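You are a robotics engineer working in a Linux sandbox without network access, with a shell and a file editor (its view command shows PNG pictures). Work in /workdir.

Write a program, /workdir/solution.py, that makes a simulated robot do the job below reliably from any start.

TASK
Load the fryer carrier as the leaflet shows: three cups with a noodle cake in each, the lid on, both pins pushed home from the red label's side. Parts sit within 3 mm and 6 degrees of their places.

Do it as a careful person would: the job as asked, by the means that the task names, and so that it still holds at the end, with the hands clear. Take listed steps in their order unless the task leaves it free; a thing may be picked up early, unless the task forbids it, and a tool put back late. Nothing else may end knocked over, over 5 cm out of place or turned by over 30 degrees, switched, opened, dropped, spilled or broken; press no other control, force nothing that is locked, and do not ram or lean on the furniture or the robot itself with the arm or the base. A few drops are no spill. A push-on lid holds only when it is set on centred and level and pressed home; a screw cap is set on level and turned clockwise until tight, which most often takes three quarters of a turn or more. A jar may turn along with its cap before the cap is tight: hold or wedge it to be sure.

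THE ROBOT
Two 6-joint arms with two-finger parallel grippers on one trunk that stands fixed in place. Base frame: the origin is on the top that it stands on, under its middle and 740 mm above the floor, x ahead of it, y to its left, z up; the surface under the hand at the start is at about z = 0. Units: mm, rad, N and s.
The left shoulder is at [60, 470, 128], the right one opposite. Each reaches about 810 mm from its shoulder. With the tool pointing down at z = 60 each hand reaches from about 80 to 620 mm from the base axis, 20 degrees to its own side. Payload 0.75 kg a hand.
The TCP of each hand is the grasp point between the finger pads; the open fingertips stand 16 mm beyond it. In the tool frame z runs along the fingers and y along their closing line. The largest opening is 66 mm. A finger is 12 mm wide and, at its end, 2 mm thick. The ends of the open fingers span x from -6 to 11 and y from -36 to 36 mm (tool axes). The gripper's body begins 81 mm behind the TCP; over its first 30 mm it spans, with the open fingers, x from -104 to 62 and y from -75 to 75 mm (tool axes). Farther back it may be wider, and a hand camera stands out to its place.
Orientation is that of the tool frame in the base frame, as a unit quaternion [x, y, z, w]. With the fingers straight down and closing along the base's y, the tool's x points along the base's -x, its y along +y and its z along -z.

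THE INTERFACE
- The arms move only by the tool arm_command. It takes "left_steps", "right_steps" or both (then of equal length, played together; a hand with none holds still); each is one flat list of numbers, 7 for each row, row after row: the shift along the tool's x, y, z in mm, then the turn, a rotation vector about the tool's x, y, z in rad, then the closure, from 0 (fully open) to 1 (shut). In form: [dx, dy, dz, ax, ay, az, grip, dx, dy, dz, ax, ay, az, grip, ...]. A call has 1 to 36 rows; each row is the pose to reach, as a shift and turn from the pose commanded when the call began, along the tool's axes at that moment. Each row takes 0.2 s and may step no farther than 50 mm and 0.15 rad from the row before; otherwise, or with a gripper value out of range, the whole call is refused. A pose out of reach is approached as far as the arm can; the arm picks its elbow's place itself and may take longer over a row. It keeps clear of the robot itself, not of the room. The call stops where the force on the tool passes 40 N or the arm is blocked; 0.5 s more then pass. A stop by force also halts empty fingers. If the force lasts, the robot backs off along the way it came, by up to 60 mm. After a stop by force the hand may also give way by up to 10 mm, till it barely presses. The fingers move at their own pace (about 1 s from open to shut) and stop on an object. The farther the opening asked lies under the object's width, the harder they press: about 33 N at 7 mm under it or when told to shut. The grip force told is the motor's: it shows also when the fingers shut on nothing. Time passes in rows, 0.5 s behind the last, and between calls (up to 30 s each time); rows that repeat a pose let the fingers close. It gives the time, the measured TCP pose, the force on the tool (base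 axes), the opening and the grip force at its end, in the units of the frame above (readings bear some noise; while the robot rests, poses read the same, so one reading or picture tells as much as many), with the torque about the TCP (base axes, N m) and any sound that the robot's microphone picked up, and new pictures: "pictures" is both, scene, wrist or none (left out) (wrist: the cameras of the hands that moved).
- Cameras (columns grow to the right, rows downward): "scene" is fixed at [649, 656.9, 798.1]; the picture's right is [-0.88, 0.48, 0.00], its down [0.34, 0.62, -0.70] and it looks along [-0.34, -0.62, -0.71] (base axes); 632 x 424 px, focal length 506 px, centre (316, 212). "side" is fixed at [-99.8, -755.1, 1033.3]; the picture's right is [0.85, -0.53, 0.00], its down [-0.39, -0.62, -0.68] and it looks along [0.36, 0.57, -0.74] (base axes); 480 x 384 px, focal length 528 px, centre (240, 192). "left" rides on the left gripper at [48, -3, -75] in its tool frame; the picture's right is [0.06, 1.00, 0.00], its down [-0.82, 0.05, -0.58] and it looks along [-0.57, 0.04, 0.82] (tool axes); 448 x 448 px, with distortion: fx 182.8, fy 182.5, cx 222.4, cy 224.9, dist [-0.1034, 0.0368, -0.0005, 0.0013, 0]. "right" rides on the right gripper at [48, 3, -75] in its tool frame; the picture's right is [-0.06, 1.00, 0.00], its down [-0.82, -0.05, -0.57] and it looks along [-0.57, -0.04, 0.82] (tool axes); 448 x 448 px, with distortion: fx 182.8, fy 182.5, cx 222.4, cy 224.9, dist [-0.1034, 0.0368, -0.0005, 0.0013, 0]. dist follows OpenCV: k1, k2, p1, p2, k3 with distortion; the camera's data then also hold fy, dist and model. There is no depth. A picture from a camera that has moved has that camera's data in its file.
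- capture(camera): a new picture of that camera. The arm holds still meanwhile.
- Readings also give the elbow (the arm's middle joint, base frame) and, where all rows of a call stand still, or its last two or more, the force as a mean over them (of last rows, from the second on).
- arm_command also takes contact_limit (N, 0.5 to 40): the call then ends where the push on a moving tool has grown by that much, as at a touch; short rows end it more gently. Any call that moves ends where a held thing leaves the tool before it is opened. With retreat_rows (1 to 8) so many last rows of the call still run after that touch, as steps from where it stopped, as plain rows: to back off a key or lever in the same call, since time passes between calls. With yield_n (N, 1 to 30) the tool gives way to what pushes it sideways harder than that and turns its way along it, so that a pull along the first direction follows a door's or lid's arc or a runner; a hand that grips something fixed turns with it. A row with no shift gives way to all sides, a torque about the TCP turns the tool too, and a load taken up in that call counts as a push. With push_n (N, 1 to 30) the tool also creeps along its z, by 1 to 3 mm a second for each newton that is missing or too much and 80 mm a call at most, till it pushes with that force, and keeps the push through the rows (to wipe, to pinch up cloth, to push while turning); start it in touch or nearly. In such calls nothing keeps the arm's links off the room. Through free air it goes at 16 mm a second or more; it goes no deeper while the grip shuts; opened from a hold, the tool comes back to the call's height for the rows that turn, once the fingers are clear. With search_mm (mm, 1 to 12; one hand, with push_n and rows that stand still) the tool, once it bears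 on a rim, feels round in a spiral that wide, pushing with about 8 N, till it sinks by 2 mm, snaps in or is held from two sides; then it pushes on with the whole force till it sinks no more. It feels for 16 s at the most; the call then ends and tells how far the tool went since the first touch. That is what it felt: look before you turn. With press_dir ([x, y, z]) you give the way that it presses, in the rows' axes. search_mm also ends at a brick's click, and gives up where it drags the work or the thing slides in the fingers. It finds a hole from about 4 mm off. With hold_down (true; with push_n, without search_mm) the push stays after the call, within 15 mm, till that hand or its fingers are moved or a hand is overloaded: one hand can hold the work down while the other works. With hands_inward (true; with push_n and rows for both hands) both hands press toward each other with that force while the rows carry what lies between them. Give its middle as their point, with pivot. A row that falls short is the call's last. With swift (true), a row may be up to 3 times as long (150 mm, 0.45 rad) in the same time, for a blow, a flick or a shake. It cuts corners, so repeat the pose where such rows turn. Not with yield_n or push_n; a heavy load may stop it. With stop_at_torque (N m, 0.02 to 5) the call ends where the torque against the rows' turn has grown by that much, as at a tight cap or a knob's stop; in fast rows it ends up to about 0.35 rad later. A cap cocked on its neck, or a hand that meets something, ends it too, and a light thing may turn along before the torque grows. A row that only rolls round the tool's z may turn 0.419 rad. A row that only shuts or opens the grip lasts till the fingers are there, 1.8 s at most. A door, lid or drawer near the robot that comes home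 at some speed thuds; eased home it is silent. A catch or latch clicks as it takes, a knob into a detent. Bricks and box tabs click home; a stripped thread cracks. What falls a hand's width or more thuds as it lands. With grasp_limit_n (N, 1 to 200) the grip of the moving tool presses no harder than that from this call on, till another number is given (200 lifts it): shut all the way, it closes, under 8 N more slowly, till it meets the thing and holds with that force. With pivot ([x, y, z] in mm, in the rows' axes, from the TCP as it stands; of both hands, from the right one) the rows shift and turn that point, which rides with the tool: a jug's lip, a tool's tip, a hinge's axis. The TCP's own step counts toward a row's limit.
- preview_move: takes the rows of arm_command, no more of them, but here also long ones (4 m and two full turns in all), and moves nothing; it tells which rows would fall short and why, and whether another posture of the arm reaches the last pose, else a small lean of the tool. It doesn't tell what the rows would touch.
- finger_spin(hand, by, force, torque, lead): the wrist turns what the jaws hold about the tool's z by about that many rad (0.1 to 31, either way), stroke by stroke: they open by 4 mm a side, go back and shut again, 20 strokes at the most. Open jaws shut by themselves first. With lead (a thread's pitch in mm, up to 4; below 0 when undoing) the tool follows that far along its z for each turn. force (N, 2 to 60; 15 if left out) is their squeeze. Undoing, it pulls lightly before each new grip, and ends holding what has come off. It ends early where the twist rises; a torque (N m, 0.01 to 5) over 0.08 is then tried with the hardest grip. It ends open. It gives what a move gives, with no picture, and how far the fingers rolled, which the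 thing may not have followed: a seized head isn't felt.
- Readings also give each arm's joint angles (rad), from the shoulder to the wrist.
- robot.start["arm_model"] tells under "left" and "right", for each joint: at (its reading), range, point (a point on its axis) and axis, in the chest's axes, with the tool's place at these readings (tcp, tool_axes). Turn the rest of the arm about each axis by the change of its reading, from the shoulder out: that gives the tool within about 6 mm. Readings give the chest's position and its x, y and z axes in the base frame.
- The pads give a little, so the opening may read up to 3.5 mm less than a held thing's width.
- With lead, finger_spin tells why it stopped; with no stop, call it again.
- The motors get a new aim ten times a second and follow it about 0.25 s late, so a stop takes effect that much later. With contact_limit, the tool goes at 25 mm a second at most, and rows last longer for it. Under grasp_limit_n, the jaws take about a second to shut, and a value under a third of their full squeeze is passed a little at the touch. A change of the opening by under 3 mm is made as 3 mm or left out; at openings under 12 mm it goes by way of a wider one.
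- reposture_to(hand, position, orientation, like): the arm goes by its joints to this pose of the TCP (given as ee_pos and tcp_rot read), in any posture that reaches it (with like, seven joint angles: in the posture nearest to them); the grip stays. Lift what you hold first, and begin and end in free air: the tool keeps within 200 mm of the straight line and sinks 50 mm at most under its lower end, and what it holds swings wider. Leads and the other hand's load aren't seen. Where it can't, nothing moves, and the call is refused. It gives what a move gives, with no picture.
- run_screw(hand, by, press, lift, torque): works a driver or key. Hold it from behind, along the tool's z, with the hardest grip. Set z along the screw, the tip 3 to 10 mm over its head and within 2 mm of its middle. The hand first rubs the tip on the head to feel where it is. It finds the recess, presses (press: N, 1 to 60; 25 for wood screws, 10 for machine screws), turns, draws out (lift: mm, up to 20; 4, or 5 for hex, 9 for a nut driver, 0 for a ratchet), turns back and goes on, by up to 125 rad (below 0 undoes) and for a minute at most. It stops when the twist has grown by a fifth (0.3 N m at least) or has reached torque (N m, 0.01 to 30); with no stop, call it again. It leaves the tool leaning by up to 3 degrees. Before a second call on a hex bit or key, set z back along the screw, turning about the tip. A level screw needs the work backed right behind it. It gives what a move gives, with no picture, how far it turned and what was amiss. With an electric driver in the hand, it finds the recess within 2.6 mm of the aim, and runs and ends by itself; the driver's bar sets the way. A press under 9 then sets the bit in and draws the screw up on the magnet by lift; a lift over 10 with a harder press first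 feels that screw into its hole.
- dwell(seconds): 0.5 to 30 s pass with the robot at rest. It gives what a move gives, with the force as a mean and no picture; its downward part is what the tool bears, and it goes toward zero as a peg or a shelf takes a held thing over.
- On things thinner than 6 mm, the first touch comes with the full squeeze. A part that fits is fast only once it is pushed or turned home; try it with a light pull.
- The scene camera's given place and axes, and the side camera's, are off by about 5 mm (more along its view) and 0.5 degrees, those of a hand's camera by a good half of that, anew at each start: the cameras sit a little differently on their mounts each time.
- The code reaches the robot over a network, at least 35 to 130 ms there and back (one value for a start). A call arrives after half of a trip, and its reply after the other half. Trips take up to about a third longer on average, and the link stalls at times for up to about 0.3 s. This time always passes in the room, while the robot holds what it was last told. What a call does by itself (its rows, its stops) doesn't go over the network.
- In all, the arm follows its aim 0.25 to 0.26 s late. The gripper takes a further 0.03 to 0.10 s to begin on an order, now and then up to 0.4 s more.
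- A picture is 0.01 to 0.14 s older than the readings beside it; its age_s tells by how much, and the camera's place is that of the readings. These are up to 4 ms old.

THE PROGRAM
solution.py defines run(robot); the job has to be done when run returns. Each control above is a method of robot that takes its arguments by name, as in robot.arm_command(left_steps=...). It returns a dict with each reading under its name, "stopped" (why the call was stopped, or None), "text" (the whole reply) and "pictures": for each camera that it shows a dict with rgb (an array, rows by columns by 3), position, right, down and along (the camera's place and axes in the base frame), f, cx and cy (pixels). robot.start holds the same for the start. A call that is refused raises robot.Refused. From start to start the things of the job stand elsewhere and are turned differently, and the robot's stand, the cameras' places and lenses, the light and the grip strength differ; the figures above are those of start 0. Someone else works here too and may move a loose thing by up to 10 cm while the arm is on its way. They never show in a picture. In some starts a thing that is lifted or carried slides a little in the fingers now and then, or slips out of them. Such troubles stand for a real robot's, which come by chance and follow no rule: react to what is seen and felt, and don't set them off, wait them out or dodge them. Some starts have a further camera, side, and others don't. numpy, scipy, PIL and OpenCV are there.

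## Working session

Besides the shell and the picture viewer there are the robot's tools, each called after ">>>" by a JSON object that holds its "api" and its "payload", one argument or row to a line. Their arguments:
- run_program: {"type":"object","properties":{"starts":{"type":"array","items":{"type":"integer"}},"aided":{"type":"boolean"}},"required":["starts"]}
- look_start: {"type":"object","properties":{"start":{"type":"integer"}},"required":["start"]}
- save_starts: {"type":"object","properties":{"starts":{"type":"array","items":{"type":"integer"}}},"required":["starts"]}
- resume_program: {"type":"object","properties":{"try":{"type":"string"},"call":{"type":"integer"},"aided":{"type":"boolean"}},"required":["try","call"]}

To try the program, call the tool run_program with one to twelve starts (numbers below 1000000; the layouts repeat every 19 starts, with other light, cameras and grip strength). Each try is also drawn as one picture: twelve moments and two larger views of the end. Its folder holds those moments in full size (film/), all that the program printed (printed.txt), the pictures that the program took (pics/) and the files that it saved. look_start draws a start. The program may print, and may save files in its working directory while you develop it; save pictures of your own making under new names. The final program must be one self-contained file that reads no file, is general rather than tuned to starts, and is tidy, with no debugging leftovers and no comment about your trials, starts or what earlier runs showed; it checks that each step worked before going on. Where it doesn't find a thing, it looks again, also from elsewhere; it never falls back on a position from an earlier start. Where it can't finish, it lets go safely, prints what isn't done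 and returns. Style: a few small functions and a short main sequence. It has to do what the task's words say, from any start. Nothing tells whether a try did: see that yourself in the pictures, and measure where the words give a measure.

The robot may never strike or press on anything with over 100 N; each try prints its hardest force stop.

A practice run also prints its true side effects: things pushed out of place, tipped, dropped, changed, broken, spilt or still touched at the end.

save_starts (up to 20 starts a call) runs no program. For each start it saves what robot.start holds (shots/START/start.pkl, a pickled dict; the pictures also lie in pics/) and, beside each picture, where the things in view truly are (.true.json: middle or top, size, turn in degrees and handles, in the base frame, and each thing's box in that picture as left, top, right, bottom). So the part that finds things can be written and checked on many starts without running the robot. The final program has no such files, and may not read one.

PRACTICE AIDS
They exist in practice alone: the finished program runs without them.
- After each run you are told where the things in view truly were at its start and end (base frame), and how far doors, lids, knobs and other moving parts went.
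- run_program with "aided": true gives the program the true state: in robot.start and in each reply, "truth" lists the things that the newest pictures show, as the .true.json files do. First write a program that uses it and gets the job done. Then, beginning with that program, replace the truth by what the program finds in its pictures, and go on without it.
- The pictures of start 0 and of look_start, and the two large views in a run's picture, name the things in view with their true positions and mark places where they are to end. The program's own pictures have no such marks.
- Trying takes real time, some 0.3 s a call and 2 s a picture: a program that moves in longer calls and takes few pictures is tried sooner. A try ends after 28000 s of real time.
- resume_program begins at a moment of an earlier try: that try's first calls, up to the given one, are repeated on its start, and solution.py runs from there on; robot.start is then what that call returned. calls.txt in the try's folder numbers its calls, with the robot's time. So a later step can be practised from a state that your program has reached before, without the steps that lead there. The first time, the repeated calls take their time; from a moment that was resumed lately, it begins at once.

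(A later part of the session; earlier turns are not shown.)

```bash
cd /workdir && cat src/p2_view.py src/p3_belief.py
```

```text
# ---------------------------------------------------------------- pictures

class View:
    """One picture, and fits of outlines to its edges. Poses here are in the camera's frame."""

    def __init__(self, picture, arm=None):
        self.picture, self.arm = picture, arm
        self.size = np.array(picture["rgb"].shape[1::-1])
        self.lab = cv2.cvtColor(picture["rgb"].astype(np.float32) / 255, cv2.COLOR_RGB2Lab)
        self.given = np.eye(4)
        self.given[:3] = np.array([picture[key] for key in ("right", "down", "along", "position")]).T
        self.given = twist(step_of(self.given))
        self.joints = arm.joints if arm else None
        self.masked = self.finger_mask() if arm else np.zeros(self.size[::-1], bool)
        self.cache = {}

    def camera(self, state=None):
        return self.arm.tool(self.joints, state) @ self.arm.mount(state) if self.arm else self.given

    def project(self, points):
        lens = self.picture
        depth = np.maximum(points[..., 2], 1)
        x, y = points[..., 0] / depth, points[..., 1] / depth
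        k1, k2, p1, p2 = (float(k) for k in lens.get("dist", np.zeros(5))[:4])
        r = np.minimum(x * x + y * y, 6)
        bulge = 1 + k1 * r + k2 * r * r
        u = lens["f"] * (x * bulge + 2 * p1 * x * y + p2 * (r + 2 * x * x)) + lens["cx"]
        v = lens.get("fy", lens["f"]) * (y * bulge + 2 * p2 * x * y + p1 * (r + 2 * y * y)) + lens["cy"]
        return np.stack([u, v], -1)

    def cells(self, points):
        """Rows and columns of the points' pixels; what is outside lands on the border."""
        pixel = np.clip(self.project(points) + 0.5, 0, self.size - 1).astype(int)
        return pixel[..., 1], pixel[..., 0]

    def shows(self, points):
        pixel = self.project(points)
        inside = (points[..., 2] > 15) & (pixel > 3).all(-1) & (pixel < self.size - 4).all(-1)
        return inside & ~self.masked[self.cells(points)]

    def finger_mask(self):
        mask = np.zeros(self.size[::-1], np.uint8)
        mask[340:] = 1
        ridge, tip, heel, root = FINGER
        blade = [tip, heel, root, (10, 40, -65), 1.4 * ridge - 0.4 * tip, tip]
        knuckle = [root, (26, 7, -42), (26, 30, -42), (28, 33, -52), (25, 50, -65), root]
        for corners, side in itertools.product((blade, knuckle), (-1, 1)):
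            points = (path(corners)[:, :3] + (0, self.arm.gap / 2, 0)) * (1, side, 1)
            pixels = self.project(carry(inv(self.arm.mount()), points))
            cv2.fillPoly(mask, [np.clip(pixels, -2000, 2000).astype(np.int32)], 1)
        return cv2.dilate(mask, np.ones((9, 9), np.uint8)) > 0

    def yellow(self):
        """1 where the picture has the colour of noodles or brass."""
        light, a, b = cv2.split(cv2.GaussianBlur(self.lab, (0, 0), 0.8))
        return np.clip(((b - 0.6 * abs(a + 1)) / (light + 25) - 0.1) / 0.1, 0, 1)

    def gradients(self, layer):
        if layer not in self.cache:
            if layer == "yellow":
                solid = cv2.morphologyEx(self.yellow(), cv2.MORPH_CLOSE, np.ones((5, 5), np.uint8))
                image = cv2.GaussianBlur(cv2.merge([solid * 15] * 3), (0, 0), 1.3)
            else:
                image = cv2.GaussianBlur(self.lab * np.float32([1, 2, 1.2]), (0, 0), 0.6)
            self.cache[layer] = [cv2.Sobel(image, cv2.CV_32F, k, 1 - k, scale=1 / 8) for k in (1, 0)]
        return self.cache[layer]

    def edge_map(self, layer, blur):
        """For each pixel and each of 12 directions: how much an edge runs nearby, beyond mere clutter."""
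        if (layer, 0) not in self.cache:
            gx, gy = self.gradients(layer)
            xx, xy, yy = (cv2.GaussianBlur(g.sum(2), (0, 0), 0.7) for g in (gx * gx, gx * gy, gy * gy))
            angle, size = np.arctan2(2 * xy, xx - yy) / 2, np.sqrt(np.hypot(xx - yy, 2 * xy))
            v, u = np.indices(size.shape, np.float32)
            beside = [cv2.remap(size, u + s * np.cos(angle), v + s * np.sin(angle), cv2.INTER_LINEAR)
                      for s in (-1, 1)]
            edge = (size >= np.maximum(*beside)) * (size > 0.7) * ~self.masked * size ** 2 / (size ** 2 + 4)
            away = angle[..., None] - np.arange(12, dtype=np.float32) * np.pi / 12
            self.cache[layer, 0] = edge[..., None] * np.exp(5 * np.cos(2 * away) - 5)
        if (layer, blur) not in self.cache:
            near = np.tanh(cv2.GaussianBlur(self.cache[layer, 0], (0, 0), blur) * 3 * blur)
            near -= 0.7 * near.mean(2, keepdims=True) + 0.1
            near[self.masked] = near[[0, -1]] = near[:, [0, -1]] = 0
            self.cache[layer, blur] = near
        return self.cache[layer, blur]

    def strokes(self, pose, outline):
        """The strokes in the picture: points, pixels, normals, lengths, and how a step moves them."""
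        points = carry(pose, outline[:, :3])
        pixels = self.project(points)
        along = (self.project(points + 0.05 * outline[:, 3:] @ pose[:3, :3].T) - pixels) / 0.05
        lengths = norm(along, axis=1) + 1e-9
        normals = np.c_[-along[:, 1], along[:, 0]] / lengths[:, None]
        slope = np.stack([((self.project(points + 0.05 * e) - pixels) * normals).sum(1) / 0.05
                          for e in np.eye(3)], 1)
        return points, pixels, normals, np.minimum(lengths, 6), np.c_[slope, np.cross(points, slope)]

    def edges_across(self, layer, pixels, normals, span):
        """Offsets and strengths of the edges that each normal crosses."""
        offsets = np.arange(-span, span + 0.1, 0.5)
        across = 0
        for aside in (-1.2, 0, 1.2):
            at = (pixels + aside * normals[:, ::-1] * (1, -1))[:, None] + offsets[:, None] * normals[:, None]
            gx, gy = (cv2.remap(g, at.astype(np.float32), None, cv2.INTER_CUBIC) for g in self.gradients(layer))
            across = across + (gx * normals[:, None, :1] + gy * normals[:, None, 1:]) / 3
        size = norm(across, axis=2)
        a, b, c = size[:, :-2], size[:, 1:-1], size[:, 2:]
        peak = (b > a) & (b >= c) & (b > 0.6)
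        return offsets[1:-1] + peak * (a - c) / np.minimum(a - 2 * b + c, -1e-6) / 4, peak * b ** 2 / (b ** 2 + 4)

    def rough_poses(self, outline, layer, guess, cov):
        """The best few poses of a random search around the guess."""
        outline = outline[self.shows(carry(guess, outline[:, :3]))]
        if len(outline) < 10:
            return []
        points, _, normals, _, slopes = self.strokes(guess, outline[::1 + len(outline) // 220])
        direction = np.round(np.arctan2(normals[:, 1], normals[:, 0]) / np.pi * 12).astype(int) % 12
        motion, prior = slopes.T @ slopes / len(slopes), inv(cov)

        def merit(steps, blur):
            turned = points @ Rotation.from_rotvec(steps[:, 3:]).as_matrix().transpose(0, 2, 1)
            cells = self.cells((turned + steps[:, None, :3]).astype(np.float32))
            return self.edge_map(layer, blur)[(*cells, direction)].mean(1) - 0.004 * (steps @ prior * steps).sum(1)

        steps, seeds = RANDOM.multivariate_normal(np.zeros(6), cov, 3000), [np.zeros(6)]
        for step in steps[np.argsort(-merit(steps, 4))[:300]]:
            if len(seeds) < 12 and all((step - seed) @ motion @ (step - seed) > 9 for seed in seeds):
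                seeds.append(step)
        seeds = np.array(seeds)
        for blur in (4, 4, 2.5, 2.5, 2.5, 1.5, 1.5, 1.5):
            scatter = np.linalg.cholesky(inv(motion * 8 / blur ** 2 + 4 * prior))
            trials = seeds[:, None] + RANDOM.normal(size=(len(seeds), 50, 6)) @ scatter.T
            trials[:, 0] = seeds
            merits = merit(trials.reshape(-1, 6), blur).reshape(len(seeds), -1)
            seeds = trials[np.arange(len(seeds)), merits.argmax(1)]
        return [twist(seeds[k]) @ guess for k in np.argsort(-merits.max(1))[:3]]

    def polish(self, outline_at, layer, pose, guess, cov):
        fit, prior = Fit(guess), inv(cov)
        for blur in (2, 1.4, 1, 0.8, 0.8):
            outline = outline_at(pose)
            outline = outline[self.shows(carry(pose, outline[:, :3]))]
            if len(outline) < 10:
                return Fit(guess)
            _, pixels, normals, lengths, slopes = self.strokes(pose, outline)
            offsets, strengths = self.edges_across(layer, pixels, normals, int(3 * blur + 2))
            step, so_far = np.zeros(6), step_of(pose @ inv(guess))
            for _ in range(6):
                pull = strengths * np.exp(-0.5 * ((offsets - (slopes @ step)[:, None]) / blur) ** 2)
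                total = pull.sum(1) + 1e-9
                support = total / (total + 0.25)
                weighed = slopes.T * support * lengths / (20 * blur ** 2)
                fit.information, evidence = weighed @ slopes, weighed @ ((pull * offsets).sum(1) / total)
                step = np.linalg.solve(4 * fit.information + prior, 4 * evidence - prior @ so_far)
            pose = twist(step) @ pose
        so_far = step_of(pose @ inv(guess))
        fit.pose, fit.evidence = pose, evidence - fit.information @ step
        fit.length, fit.score = lengths.sum(), support @ lengths / lengths.sum()
        fit.merit = fit.score - 0.004 * so_far @ prior @ so_far
        return fit

    def fit(self, outline_at, layer, guess, cov):
        """Fit an outline, given as a function of the pose, near a guess of known covariance."""
        starts = [guess] + self.rough_poses(outline_at(guess), layer, guess, cov)
        return max((self.polish(outline_at, layer, pose, guess, cov) for pose in starts), key=lambda f: f.merit)


class Fit:
    """A fitted pose, the share of the outline that lies on edges, and what the edges tell of the pose."""

    def __init__(self, pose):
        self.pose, self.score, self.merit, self.length = pose, 0.0, -1.0, 0.0
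        self.information, self.evidence = np.zeros((6, 6)), np.zeros(6)


# ---------------------------------------------------------------- what is known

class Belief:
    """A Kalman filter over the errors of the arms and the places of the things."""

    def __init__(self):
        self.state, self.cov = np.zeros(0), np.zeros((0, 0))

    def add(self, mean, deviation):
        slot = len(self.state) + np.arange(len(mean))
        self.state, self.cov = np.r_[self.state, mean], np.pad(self.cov, (0, len(mean)))
        self.loosen(slot, deviation)
        return slot

    def loosen(self, slot, deviation):
        self.cov[slot, slot] += np.square(deviation)

    def reset(self, slot, mean, deviation):
        self.state[slot] = mean
        self.cov[slot] = self.cov[:, slot] = 0
        self.loosen(slot, deviation)

    def slopes(self, seen, slots, state):
        """How the pose that seen(state) predicts moves with the state."""
        back, slopes = inv(seen(state)), np.zeros((6, len(state)))
        for k in slots:
            slopes[:, k] = step_of(seen(state + 1e-3 * (np.arange(len(state)) == k)) @ back) / 1e-3
        return slopes

    def expected_spread(self, seen, slots, noise):
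        slopes = self.slopes(seen, slots, self.state)
        return slopes @ self.cov @ slopes.T + noise

    def learn(self, seen, slots, noise, fit):
        state = self.state
        for _ in range(3):
            slopes = self.slopes(seen, slots, state)
            expected = slopes @ self.cov @ slopes.T + noise
            surprise = step_of(fit.pose @ inv(seen(state))) + slopes @ (state - self.state)
            gain = self.cov @ slopes.T @ inv(fit.information @ expected + np.eye(6))
            state = self.state + gain @ (fit.information @ surprise + fit.evidence)
        cov = self.cov - gain @ fit.information @ slopes @ self.cov
        self.state, self.cov = state, (cov + cov.T) / 2


class Thing:
    """A part that lies level on its own, rides in a hand, or sits in the carrier."""

    def __init__(self, belief, kind, pose):
        self.belief, self.kind = belief, kind
        self.slot = belief.add(np.zeros(3), np.zeros(3))
        self.put(pose, 10, 5)

    def put(self, pose, shift, degrees):
        self.holder, self.seat, self.height = None, None, self.kind.rest
        turn = 0 if self.kind in (CUP, CAKE) else np.radians(degrees)
        self.belief.reset(self.slot, (*pose[:2, 3], yaw_of(pose)), (shift, shift, turn))

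    def loosen(self, shift, degrees):
        self.belief.loosen(self.slot, (shift, shift, 0 if self.kind in (CUP, CAKE) else np.radians(degrees)))

    def attach(self, holder, seat):
        self.holder, self.seat = holder, seat

    def pose(self, state=None):
        if self.holder:
            return self.holder.pose() @ self.seat
        x, y, yaw = (self.belief.state if state is None else state)[self.slot]
        return flat(x, y, self.height, yaw)
```

```bash
cd /workdir && cat src/p4_arm.py src/p5_cell.py
```

```text
# ---------------------------------------------------------------- arms

JOINTS = [0, 1, 3, 4, 5, 6]
FRICTION = np.array([2.5, 14, 7, 2, 3.5, 3.5]) / 1000
STRETCH = 596
OPEN = 66.0


class Arm:
    """Kinematics with the learnt errors, and moves that allow for the joints' friction."""

    def __init__(self, cell, side):
        self.cell, self.side, self.belief = cell, side, cell.belief
        model, chest = cell.reply["arm_model"][side], np.array(cell.reply["chest position"])
        self.zero = np.array(model["at"])[JOINTS]
        self.limits = np.array(model["range"])[JOINTS] + (0.1, -0.1)
        self.pivots = np.array(model["point"])[JOINTS] + chest
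        self.axes = np.array([axis / norm(axis) for axis in np.array(model["axis"])[JOINTS]])
        self.rest = frame(model["tcp"] + chest, turn_of(np.array(model["tool_axes"]).T))
        self.shoulder, self.wrist_length = self.pivots[1], norm(self.rest[:3, 3] - self.pivots[4])
        self.given_mount = inv(self.chain(self.joints)[0]) @ View(cell.reply["pictures"][side]).given
        degrees = np.radians([1, 1.2, 1.2, 3, 3, 3] + [0.35] * 6 + [0.4] * 3)
        self.slot = self.belief.add(np.zeros(21), np.r_[degrees, 3, 3, 3, np.radians([0.3] * 3)])
        self.play, self.opening, self.load = np.zeros(6), OPEN, None

    @property
    def joints(self):
        return np.array(self.cell.reply[self.side + "_joint angles"])[JOINTS]

    @property
    def gap(self):
        return self.cell.reply[self.side + "_finger_gap"]

    def chain(self, joints):
        """The tool's pose and the Jacobian of the ideal arm."""
        pose, axes, pivots = np.eye(4), [], []
        for axis, pivot, angle in zip(self.axes, self.pivots, joints - self.zero):
            axes.append(pose[:3, :3] @ axis)
            pivots.append(carry(pose, pivot))
            joint = frame(turn=axis * angle)
            joint[:3, 3] = pivot - joint[:3, :3] @ pivot
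            pose = pose @ joint
        pose = pose @ self.rest
        return pose, np.vstack([np.cross(axes, pose[:3, 3] - pivots).T, np.transpose(axes)])

    def error(self, joints, state=None):
        """How far the joints truly stand from their readings: offset, scale and sag."""
        learnt = (self.belief.state if state is None else state)[self.slot]
        error = learnt[:6] + learnt[6:12] * (joints - (1, 0.3, 1.3, 0, 1.5, 0.5))
        error[[1, 2, 4]] += learnt[12:15] * np.sin(np.cumsum(joints[[1, 2, 4]]))
        return error

    def tool(self, joints, state=None):
        return self.chain(joints + self.error(joints, state))[0]

    def pose(self):
        return self.tool(self.joints)

    def mount(self, state=None):
        return self.given_mount @ twist((self.belief.state if state is None else state)[self.slot[15:]])

    def bearing(self, point):
        return np.arctan2(point[1] - self.shoulder[1], point[0] - self.shoulder[0])

    def lean_into_reach(self, pose):
        """The pose with its fingers swung outward just enough to be reached, and that angle."""
        bearing = self.bearing(pose[:3, 3])
        axis = np.array((np.sin(bearing), -np.cos(bearing), 0))
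        for lean in np.radians(np.arange(0, 60, 0.5)):
            turn = frame(turn=axis * lean)[:3, :3] @ pose[:3, :3]
            if norm(pose[:3, 3] - self.wrist_length * turn[:, 2] - self.shoulder) <= STRETCH:
                return frame(pose[:3, 3], turn_of(turn)), lean
        return pose, np.inf

    def solve(self, pose, near=None):
        """Joint readings that bring the tool to the pose, or None."""
        pose = self.lean_into_reach(pose)[0]
        joints = np.array((self.bearing(pose[:3, 3]) * self.axes[0, 2], 0.2, 1.4, 0, 1.5, 0))
        if near is None:
            joints[5] = step_of(inv(self.chain(joints)[0]) @ pose)[5] * np.sign(self.chain(joints)[1][5, 5]) * -1
        else:
            joints = near + self.error(near)
        for _ in range(25):
            reached, jacobian = self.chain(joints)
            step = np.linalg.solve(jacobian, gap_between(pose, reached))
            joints = joints + step * min(1, 0.4 / (abs(step).max() + 1e-12))
            if abs(step).max() < 1e-4:
                if near is None:
                    joints[5] = (joints[5] + np.pi) % (2 * np.pi) - np.pi
                joints = joints - self.error(joints - self.error(joints))
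                return joints if (joints > self.limits[:, 0]).all() and (joints < self.limits[:, 1]).all() else None
        return None

    def lag(self, joints, play):
        """How far the command lies beyond the joints when they rest."""
        lever = abs(self.chain(joints)[1][2, 1]) / 300 - 1
        return play + np.array((0, -2 - 17 * lever, 10, 0, -18, 0)) / 1000

    def send(self, rows, **options):
        closure = float(np.clip(1 - self.opening / OPEN, 0, 1))
        numbers = [float(number) for row in rows for number in (*row, closure)]
        self.cell.reply = self.cell.robot.arm_command(**{self.side + "_steps": numbers}, **options)
        return self.cell.reply["stopped"]

    def follow(self, course, **options):
        """Run through joint readings, a row each; returns why the arm was stopped, if it was."""
        while course:
            start = before = self.joints
            play, command = self.play, start + self.lag(start, self.play)
            back, rows = inv(self.chain(command)[0]), []
            while course and len(rows) < 34 and (not rows or norm(rows[-1][3:]) < 2.4):
                joints, course = course[0], course[1:]
                play = np.clip(play + (joints - before) / 0.0012 * FRICTION, -FRICTION, FRICTION)
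                target = step_of(back @ self.chain(joints + self.lag(joints, play))[0])
                last, before = rows[-1] if rows else np.zeros(6), joints
                parts = int(max(norm((target - last)[:3]) / 48, norm((target - last)[3:]) / 0.145)) + 1
                rows += list(np.linspace(last, target, parts + 1)[1:])
            stopped = self.send(rows + rows[-1:], **options)
            self.play = np.clip(play + before - self.joints, -FRICTION, FRICTION)
            self.belief.loosen(self.slot[:6], np.radians(0.06) * np.sqrt(abs(self.joints - start)))
            if stopped:
                self.play = np.zeros(6)
                return stopped
        return None

    def slide(self, pose, pace=12.0, **options):
        """Go straight to the pose, by pace mm a row."""
        start, course = self.pose(), [self.joints]
        way = gap_between(pose, start)
        count = int(max(norm(way[:3]) / pace, norm(way[3:]) / 0.1)) + 1
        for share in np.arange(1, count + 1) / count:
            between = frame(turn=share * way[3:]) @ start
            between[:3, 3] = start[:3, 3] + share * way[:3]
            course.append(self.solve(between, course[-1]))
            if course[-1] is None:
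                raise Setback("the way is out of reach")
        return self.follow(course[1:], **options)

    def settle(self, pose, within, tries=8, point=(0, 0, 0)):
        """Go to the pose until a point of the tool is off by less than within, given along each base axis."""
        pose = self.lean_into_reach(pose)[0]
        for _ in range(tries):
            miss = carry(pose, point) - carry(self.pose(), point)
            if norm(miss / within) < 1 and norm(gap_between(pose, self.pose())[3:]) < 0.025:
                return True
            self.slide(pose)
        return False

    def set_fingers(self, opening, force=200):
        self.opening = opening
        self.send([np.zeros(6)] * 4, grasp_limit_n=force)


# ---------------------------------------------------------------- the robot and its table

CRUISE = 165
HAND_NOISE, FIXED_NOISE = spread(0.4, 0.1), spread(7, 0.6)
GOOD = 0.5


class Cell:
    """The robot, its latest reply, and the things around it."""

    def __init__(self, robot):
        self.robot, self.reply, self.belief, self.things = robot, robot.start, Belief(), []
        self.arms = [Arm(self, side) for side in ("left", "right")]
        self.fixtures = [block(0, 0, 42, 42, 0, 85), block(0, 0, 22, 22, 0, 800)]
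        for arm in self.arms:
            self.fixtures += [block(*arm.shoulder[:2], 100, 100, 0, 25), block(*arm.shoulder[:2], 65, 65, 0, 130)]
        self.carrier = None

    def add(self, kind, pose):
        self.things.append(Thing(self.belief, kind, pose))
        return self.things[-1]

    def capture(self, camera):
        arm = camera if isinstance(camera, Arm) else None
        name = arm.side if arm else camera
        reply = self.robot.capture(camera=name)
        self.reply = {**self.reply, **reply}
        return View(reply["pictures"][name], arm)

    def outline_of(self, thing, view):
        """The thing's outline as a function of its pose in the view, less what other things hide."""
        camera = view.camera()
        others = [(inv(other.pose()) @ camera, other.kind.blocks) for other in self.things
                  if other is not thing and (other.holder is not thing or other.kind is not CAKE)]

        def outline_at(pose):
            outline = thing.kind.outline(inv(pose)[:3, 3])
            for to_other, blocks in others:
                outline = outline[~hidden(carry(to_other @ pose, outline[:, :3]), to_other[:3, 3], blocks, 1.0)]
            return outline
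        return outline_at

    def observe(self, view, thing, shift=4, degrees=2):
        """Fit a loose thing that may have moved by so much, and learn from it; False if it isn't seen."""
        def seen(state):
            return inv(view.camera(state)) @ thing.pose(state)

        slots, noise = np.r_[view.arm.slot, thing.slot], HAND_NOISE
        guess = seen(self.belief.state)
        noise = noise + moved_spread(guess, spread((0.1, 0.1, 0.4), (0.2, 0.2, 0.05)))
        still = self.belief.expected_spread(seen, slots, noise)
        moved = still + moved_spread(guess, spread((shift, shift, 0), (0, 0, degrees)))
        fit = view.fit(self.outline_of(thing, view), thing.kind.layer, guess, moved)
        if fit.score < GOOD or fit.length < 60:
            return False
        told = fit.information @ step_of(fit.pose @ inv(guess)) + fit.evidence
        if told @ (inv(inv(moved) + fit.information) - inv(inv(still) + fit.information)) @ told > 10:
            thing.loosen(2 * shift, 2 * degrees)
        self.belief.learn(seen, slots, noise, fit)
        return True

    def measure(self, view, thing, pose, cov):
        """Fit a thing near a pose in the base frame; returns the fitted pose and its score."""
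        camera = view.camera()
        guess = inv(camera) @ pose
        fit = view.fit(self.outline_of(thing, view), thing.kind.layer, guess, moved_spread(guess, cov) + HAND_NOISE)
        return camera @ fit.pose, fit.score if fit.length > 60 else 0.0

    def clearance(self, points, ignore=()):
        room = distance_to(points, self.fixtures)
        for thing in self.things:
            if thing not in ignore:
                room = min(room, distance_to(carry(inv(thing.pose()), points), thing.kind.blocks))
        return room

    def travel(self, arm, pose):
        """Go over the things to a pose high above the table, drawing in as far as the way needs."""
        if arm.pose()[2, 3] < CRUISE - 25:
            arm.slide(raised(arm.pose(), CRUISE - arm.pose()[2, 3]), 25)
        start, goal = arm.joints, arm.solve(pose)
        if goal is None:
            raise Setback("the place is out of reach")
        points = hand_points(arm.gap)
        if arm.load:
            points = np.vstack([points, carry(arm.load.seat, arm.load.kind.points)])
        sweep = abs(goal - start)
        count = int(max(sweep[:3].max() / 0.06, (sweep[5] + sweep[0]) / 0.11, sweep.max() / 0.11)) + 2
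        shares = (1 - np.cos(np.arange(1, count + 1) / count * np.pi)) / 2
        best = None
        for draw_in in (min(0.3, 0.3 * sweep[0]), 0.5, 0.8):
            course = [start + share * (goal - start) for share in shares]
            for joints, share in zip(course, shares):
                joints[[1, 2, 4]] += draw_in * np.sin(np.pi * share) * ((-0.45, 2.0, 1.59) - joints[[1, 2, 4]])
            room = min(self.clearance(carry(arm.tool(joints), points), [arm.load]) for joints in course[::2])
            if best is None or room > best[0] + 3:
                best = room, course
            if room > 20:
                break
        stopped = arm.follow(best[1])
        if stopped:
            raise Setback(stopped)

    def park(self, arm):
        pose = hand_down((arm.shoulder[0] + 250, arm.shoulder[1], 230), 0)
        if norm(gap_between(pose, arm.pose())[:3]) > 30:
            self.travel(arm, pose)

    def take_turn(self, arm):
        for other in self.arms:
            if other is not arm:
                self.park(other)


def find_fingers(cell, arm, view):
    """Learn where the camera sits on the hand from the fingers' outline."""
    def seen(state):
        return inv(arm.mount(state))

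    view.masked[:] = False
    outline, noise = finger_outline(arm.gap), spread(0.3, 0.02)
    cov = cell.belief.expected_spread(seen, arm.slot, noise)
    fit = view.fit(lambda pose: outline, "plain", seen(None), cov)
    if fit.score > 0.65:
        cell.belief.learn(seen, arm.slot, noise, fit)
    return fit.score > 0.65
```

```bash
cd /workdir && cat exp.py dev.py build.sh tools.py
```

```text
def calibrate(cell, arm):
    cell.take_turn(arm)
    centre = cell.carrier.pose()[:3, 3]
    bearing = arm.bearing(centre)
    out = np.array((np.cos(bearing), np.sin(bearing), 0))
    reach = norm((centre - arm.shoulder)[:2])
    for back, aside, height, yaw, pitch in ((30, 0, 200, 0, 0), (10, 30, 150, 1.2, 0), (10, -30, 150, -1.2, 0), (110, 0, 145, 0, 0.3), (50, 0, 145, 0.4, -0.1)):
        point = arm.shoulder * (1, 1, 0) + out * min(reach - back, 570 - back) + aside * np.cross((0, 0, 1), out) + (0, 0, height)
        cell.travel(arm, hand_down(point, bearing + yaw, pitch))
        cell.observe(cell.capture(arm), cell.carrier, 1, 0.5)
    x=cell.belief.state[arm.slot]; print(arm.side,np.degrees(x[:15]),x[15:18])

def pick(cell, arm, thing, grasp, force, opening=OPEN):
    cell.take_turn(arm)
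    cell.travel(arm, raised(grasp(), CRUISE - grasp()[2, 3]))
    if opening != arm.opening: arm.set_fingers(opening)
    cell.observe(cell.capture(arm), thing, 10, 6)
    top = 55 if thing.kind is not PIN else 40
    arm.slide(raised(grasp(), top), 20)
    cell.observe(cell.capture(arm), thing)
    print('settled',arm.settle(raised(grasp(), top-15), (1.5,1.5,4)))
    arm.slide(grasp(), 10)
    print('at grasp',show(gap_between(arm.pose(),grasp())),arm.settle(grasp(),(2,2,2),3),show(gap_between(arm.pose(),grasp())))
    arm.set_fingers(0, force)
    print('gap',arm.gap,cell.reply[arm.side+'_finger_force'])
    arm.send([np.zeros(6)]*2); print('gap',arm.gap,cell.reply[arm.side+'_finger_force'])
    seat = inv(arm.pose()) @ thing.pose()
    seat[1,3]=0
    thing.attach(arm, seat); arm.load = thing
    arm.slide(raised(arm.pose(), 80), 15)
    check(cell,arm,cell.capture(arm))

def check(cell,arm,view):
    thing=arm.load
    pose,score=cell.measure(view,thing,thing.pose(),spread(1.5,1.5))
    print('in hand',show(gap_between(inv(arm.pose())@pose,thing.seat)),arm.gap)
    if score>GOOD and thing.kind is not CAKE: thing.seat=inv(arm.pose())@pose

def place(cell, arm, seat, lift, drop=0, opening=OPEN, aside=0):
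    thing=arm.load
    goal=lambda: cell.carrier.pose()@seat@inv(thing.seat)
    a=goal()@flat(0,aside)
    cell.travel(arm, raised(a, CRUISE - goal()[2,3]))
    v=cell.capture(arm); cell.observe(v,cell.carrier); check(cell,arm,v)
    arm.slide(raised(goal(),lift+10),15)
    v=cell.capture(arm); cell.observe(v,cell.carrier); check(cell,arm,v)
    print('settled',arm.settle(raised(goal(),lift),(.8,.8,3),10),show(gap_between(arm.pose(),goal())))
    arm.slide(raised(goal(),drop),5)
    print('placed',show(gap_between(arm.pose(),goal())),cell.reply[arm.side+'_force'])
    cell.capture(arm)
    arm.set_fingers(opening)
    thing.attach(cell.carrier,seat); arm.load=None
    arm.slide(raised(arm.pose(),70),15)
    cell.carrier.loosen(3,1)
    v=cell.capture(arm); cell.observe(v,cell.carrier)
    pose,score=cell.measure(v,thing,thing.pose(),spread(2,2))
    print('seated',show(gap_between(inv(cell.carrier.pose())@pose,seat)))
    print([(t['name'][-7:],t['centre'],t['tilt']) for t in cell.reply['truth'] if t['centre'][2]>24])

def run(robot):
    cell=Cell(robot); left,right=cell.arms
    for t in robot.start['truth']:
        k,p=truth_pose(t)
        if k: cell.add(k,p)
    of=lambda k:[t for t in cell.things if t.kind is k]
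    cell.carrier=of(CARRIER)[0]
    for arm in cell.arms: find_fingers(cell,arm,View(robot.start['pictures'][arm.side],arm))
    calibrate(cell,right); calibrate(cell,left)
    for cup,y in zip(of(CUP),WELLS):
        b=left.bearing(cup.pose()[:3,3]); 
        pick(cell,left,cup,lambda: hand_down(cup.pose()[:3,3]+(0,0,42),b,.12)@flat(-3,0),12)
        place(cell,left,flat(0,y,FLOOR,-1.3-b),21,-1)
    for cake,y in zip(of(CAKE),WELLS):
        b=right.bearing(cake.pose()[:3,3]); 
        pick(cell,right,cake,lambda: hand_down(cake.pose()[:3,3]+(0,0,36),b,.1 if y<0 else .35)@flat(-3,0),4)
        place(cell,right,flat(0,y,FLOOR+2,1.2-b),50,24,56)
    lid=of(LID)[0]
    pick(cell,left,lid,lambda: lid.pose()@hand_down((0,0,26),np.pi/2)@flat(-3,0),30,45)
    place(cell,left,flat(0,0,FLOOR+46,np.pi),31,-1,40,70)
    pin=of(PIN)[0]
    pick(cell,left,pin,lambda: pin.pose()@hand_down((0,0,10),0)@flat(-4,0),200,45)
    cell.capture('scene')
# ---- development aids
import pickle, time as _time
REC=[]; OVER=[0]
class Tap:
    def __init__(s,robot): s.robot=robot; s.start=robot.start; s.Refused=robot.Refused; s.n=0; REC.append(('start',{},robot.start))
    def __getattr__(s,name):
        f=getattr(s.robot,name)
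        def call(**k):
            r=f(**k); s.n+=1; REC.append((name,k,r))
            x=[l for l in r['text'].split('\n') if not l.startswith(('left_','right_','chest','time','truth','left joints','right joints','pictures'))]
            if x or r['stopped']: print('   [%d]'%s.n,r['stopped'],x)
            return r
        return call
np.set_printoptions(precision=1,suppress=True,linewidth=200)
def show(e): return '%s %s'%(np.round(e[:3],1),np.round(np.degrees(e[3:]),1))
_fit=View.fit
def fit_logged(self,outline_at,layer,guess,cov):
    f=_fit(self,outline_at,layer,guess,cov)
    import inspect; fr=inspect.stack()[1]; th=fr.frame.f_locals.get('thing'); name=th.kind.name if th else fr.function
    cam=self.camera(); OVER[0]+=1
    print('  fit %d [%d] %s %s score %.2f len %d moved %s at %s'%(OVER[0],len(REC)-1,fr.function,name,f.score,f.length,show(gap_between(cam@f.pose,cam@guess)),np.round((cam@f.pose)[:3,3],1)))
    im=cv2.resize(self.picture['rgb'],None,fx=2,fy=2,interpolation=cv2.INTER_CUBIC)
    m=cv2.resize(self.masked.astype(np.uint8),None,fx=2,fy=2); im[(cv2.morphologyEx(m,cv2.MORPH_GRADIENT,np.ones((2,2),np.uint8))>0)]=(0,120,255)
    o=outline_at(f.pose); X=carry(f.pose,o[:,:3])
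    for u in self.project(X[self.shows(X)]): cv2.circle(im,tuple(int(v) for v in np.round(u*2+.5)),1,(255,0,255),-1)
    cv2.putText(im,'%d %s %.2f'%(OVER[0],name,f.score),(5,25),0,.8,(255,255,0),2)
    import os; os.makedirs('ov',exist_ok=True); cv2.imwrite('ov/%03d.jpg'%OVER[0],im[:700,:,::-1] if self.arm else im[:,:,::-1])
    return f
View.fit=fit_logged
def truth_pose(t):
    n=t['name']; c=np.array(t['centre']); a=np.radians(t['yaw'])
    if 'fryer' in n: return CARRIER,flat(c[0],c[1],0,a+np.pi/2)@flat(-74.5,0)
    if 'cup' in n: return CUP,flat(c[0],c[1],c[2]-23)
    if 'noodle' in n: return CAKE,flat(c[0],c[1],c[2]-18)
    if 'lid' in n: return LID,flat(c[0],c[1],c[2]-15.5,a+np.pi/2)
    if 'pin' in n: return PIN,flat(c[0],c[1],c[2],a+np.pi/2)@flat(-17,0)
    return None,None
_run=run
def run(robot):
    try: _run(Tap(robot))
    finally: pickle.dump(REC,open('rec.pkl','wb'))
#!/bin/bash
cd /workdir; cat src/p*.py "$@" > solution.py; python3 -c "import ast;ast.parse(open('solution.py').read())"
import pickle, json, numpy as np, cv2
def load(s): return pickle.load(open(f'/workdir/shots/{s}/start.pkl','rb'))
def truth(s):
    T={}
    out=[]
    for c in ['scene','side','left','right']:
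        try: t=json.load(open(f'/workdir/shots/{s}/pics/000_{c}.true.json'))['things']
        except FileNotFoundError: continue
        for a in t:
            k=(a['name'],tuple(a['centre']))
            if k not in T: T[k]=a; out.append(a)
    return out
def save(p,rgb): cv2.imwrite(p,cv2.cvtColor(np.ascontiguousarray(rgb),cv2.COLOR_RGB2BGR))
def up(im,k): return cv2.resize(im,None,fx=k,fy=k,interpolation=cv2.INTER_CUBIC)
def grid(ims,n):
    h=max(i.shape[0] for i in ims); w=max(i.shape[1] for i in ims)
    rows=(len(ims)+n-1)//n
    G=np.zeros((rows*h,n*w,3),np.uint8)
    for k,i in enumerate(ims): G[k//n*h:k//n*h+i.shape[0],k%n*w:k%n*w+i.shape[1]]=i
    return G
```

>>> {"api": "run_program", "payload": {
  "starts": [0],
  "aided": true
}}

```text
start 0: the program ran to its end; ended at 354 s after 216 calls; force stops 4, the hardest at 46 N; side effects: carrier cake broken; carrier pin is still touched; picture: runs/006_start0/film.png
truly, at the start (base frame, mm): fryer carrier middle [364.0, 50.0, 43.0], turned -90.0 degrees; perforated steel cup middle [294.0, 276.0, 23.0], turned -109.0 degrees; small noodle cake middle [247.0, -193.0, 22.0], turned -97.0 degrees; perforated steel cup middle [254.0, 415.0, 23.0], turned -97.0 degrees; small noodle cake middle [302.0, -275.0, 22.0], turned -57.0 degrees; perforated steel cup middle [194.0, 26.0, 23.0], turned -5.0 degrees; small noodle cake middle [376.0, -208.0, 22.0], turned -17.0 degrees; carrier lid middle [541.0, 280.0, 16.0], turned 165.0 degrees; brass locking pin middle [188.0, 247.0, 9.0], turned -64.0 degrees; brass locking pin middle [169.0, 172.0, 9.0], turned 120.0 degrees; white cake dish middle [307.0, -237.0, 8.0], turned -97.0 degrees; leaflet middle [610.0, -162.0, 133.0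], turned -87.0 degrees
truly, at the end (base frame, mm): fryer carrier middle [364.0, 50.0, 43.0], turned -90.0 degrees; perforated steel cup middle [310.0, -252.0, 45.0], turned -176.0 degrees; small noodle cake middle [309.0, -250.0, 44.0], turned -109.0 degrees; perforated steel cup middle [290.0, 50.0, 31.0], turned -155.0 degrees; small noodle cake middle [310.0, -264.0, 13.0], turned -57.0 degrees; perforated steel cup middle [393.0, 216.0, 27.0], turned 84.0 degrees; small noodle cake middle [405.0, 214.0, 25.0], turned 84.0 degrees; carrier lid middle [291.0, 50.0, 70.0], turned 90.0 degrees; brass locking pin middle [189.0, 247.0, 87.0], turned -64.0 degrees; brass locking pin middle [169.0, 172.0, 9.0], turned 120.0 degrees; white cake dish middle [307.0, -237.0, 8.0], turned -97.0 degrees
0.1 -0.1] 15.6
   [194] None ['stops so far: 4, the hardest at 46 N']
   [195] None ['taken']
  fit 72 [195] observe carrier score 0.70 len 542 moved [1.2 1.4 0.1] [ 0.  -0.  -0.4] at [290.6  52.5   0.1]
  fit 73 [195] measure lid score 0.73 len 982 moved [ 0.  -0.8 -0.5] [ 0.1 -0.2 -0.1] at [287.5  49.9  89.9]
in hand [-0.8  0.   0.5] [-0.2  0.1  0.1] 15.6
   [196] None ['stops so far: 4, the hardest at 46 N']
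   [197] None ['stops so far: 4, the hardest at 46 N']
settled True [ 0.4  0.4 30.5] [-0.3 -0.1 -0.1]
   [198] None ['stops so far: 4, the hardest at 46 N']
placed [-0.2 -0.8  5.3] [-0.6 -0.3  0. ] [1.0, -1.6, 3.5]
   [199] None ['taken']
   [200] None ['stops so far: 4, the hardest at 46 N']
   [201] None ['stops so far: 4, the hardest at 46 N']
   [202] None ['taken']
  fit 74 [202] observe carrier score 0.72 len 912 moved [-1.4 -0.  -0.4] [-0.  -0.2  0.1] at [288.7  51.1  -0.4]
  fit 75 [202] measure lid score 0.63 len 1298 moved [ 1.3 -1.9  1.9] [ 2.  -1.6 -0.1] at [290.   49.2  55.5]
seated [ 1.3 -1.9  1.9] [ 2.  -1.5 -0.1]
[('carrier', [364.0, 50.0, 43.0], 0), ('eel cup', [310.0, -252.0, 45.0], 0), ('le cake', [309.0, -250.0, 44.0], 0), ('eel cup', [290.0, 50.0, 31.0], 0), ('eel cup', [393.0, 216.0, 27.0], 90), ('le cake', [405.0, 214.0, 25.0], 90), ('ier lid', [291.0, 50.0, 70.0], 0), ('leaflet', [610.0, -162.0, 133.0], 0)]
   [203] None ['stops so far: 4, the hardest at 46 N']
   [204] None ['stops so far: 4, the hardest at 46 N']
   [205] None ['taken']
  fit 76 [205] observe pin score 0.74 len 160 moved [-0.7  2.  -0.1] [ 0.  -0.  -1.1] at [172.  241.5   8.9]
   [206] None ['stops so far: 4, the hardest at 46 N']
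   [207] None ['taken']
  fit 77 [207] observe pin score 0.75 len 262 moved [ 0.  -0.4  0.4] [-0.  -0.   0.9] at [172.1 241.1   9.4]
   [208] None ['stops so far: 4, the hardest at 46 N']
   [209] None ['stops so far: 4, the hardest at 46 N']
   [210] None ['stops so far: 4, the hardest at 46 N']
settled True
   [211] None ['stops so far: 4, the hardest at 46 N']
at grasp [ 0.3 -0.7 -0.1] [-0.   0.1  0.1] True [ 0.3 -0.7 -0.1] [-0.   0.1  0.1]
   [212] None ['stops so far: 4, the hardest at 46 N']
gap 17.5 33.3
   [213] None ['stops so far: 4, the hardest at 46 N']
gap 17.5 32.9
   [214] None ['stops so far: 4, the hardest at 46 N']
   [215] None ['taken']
  fit 78 [215] measure pin score 0.75 len 249 moved [0.  0.1 0.4] [ 0.2 -0.6 -0.4] at [172.6 240.4  87.5]
in hand [-0.1  0.  -0.4] [ 0.1 -0.7  0.4] 17.5
   [216] None ['taken']
```

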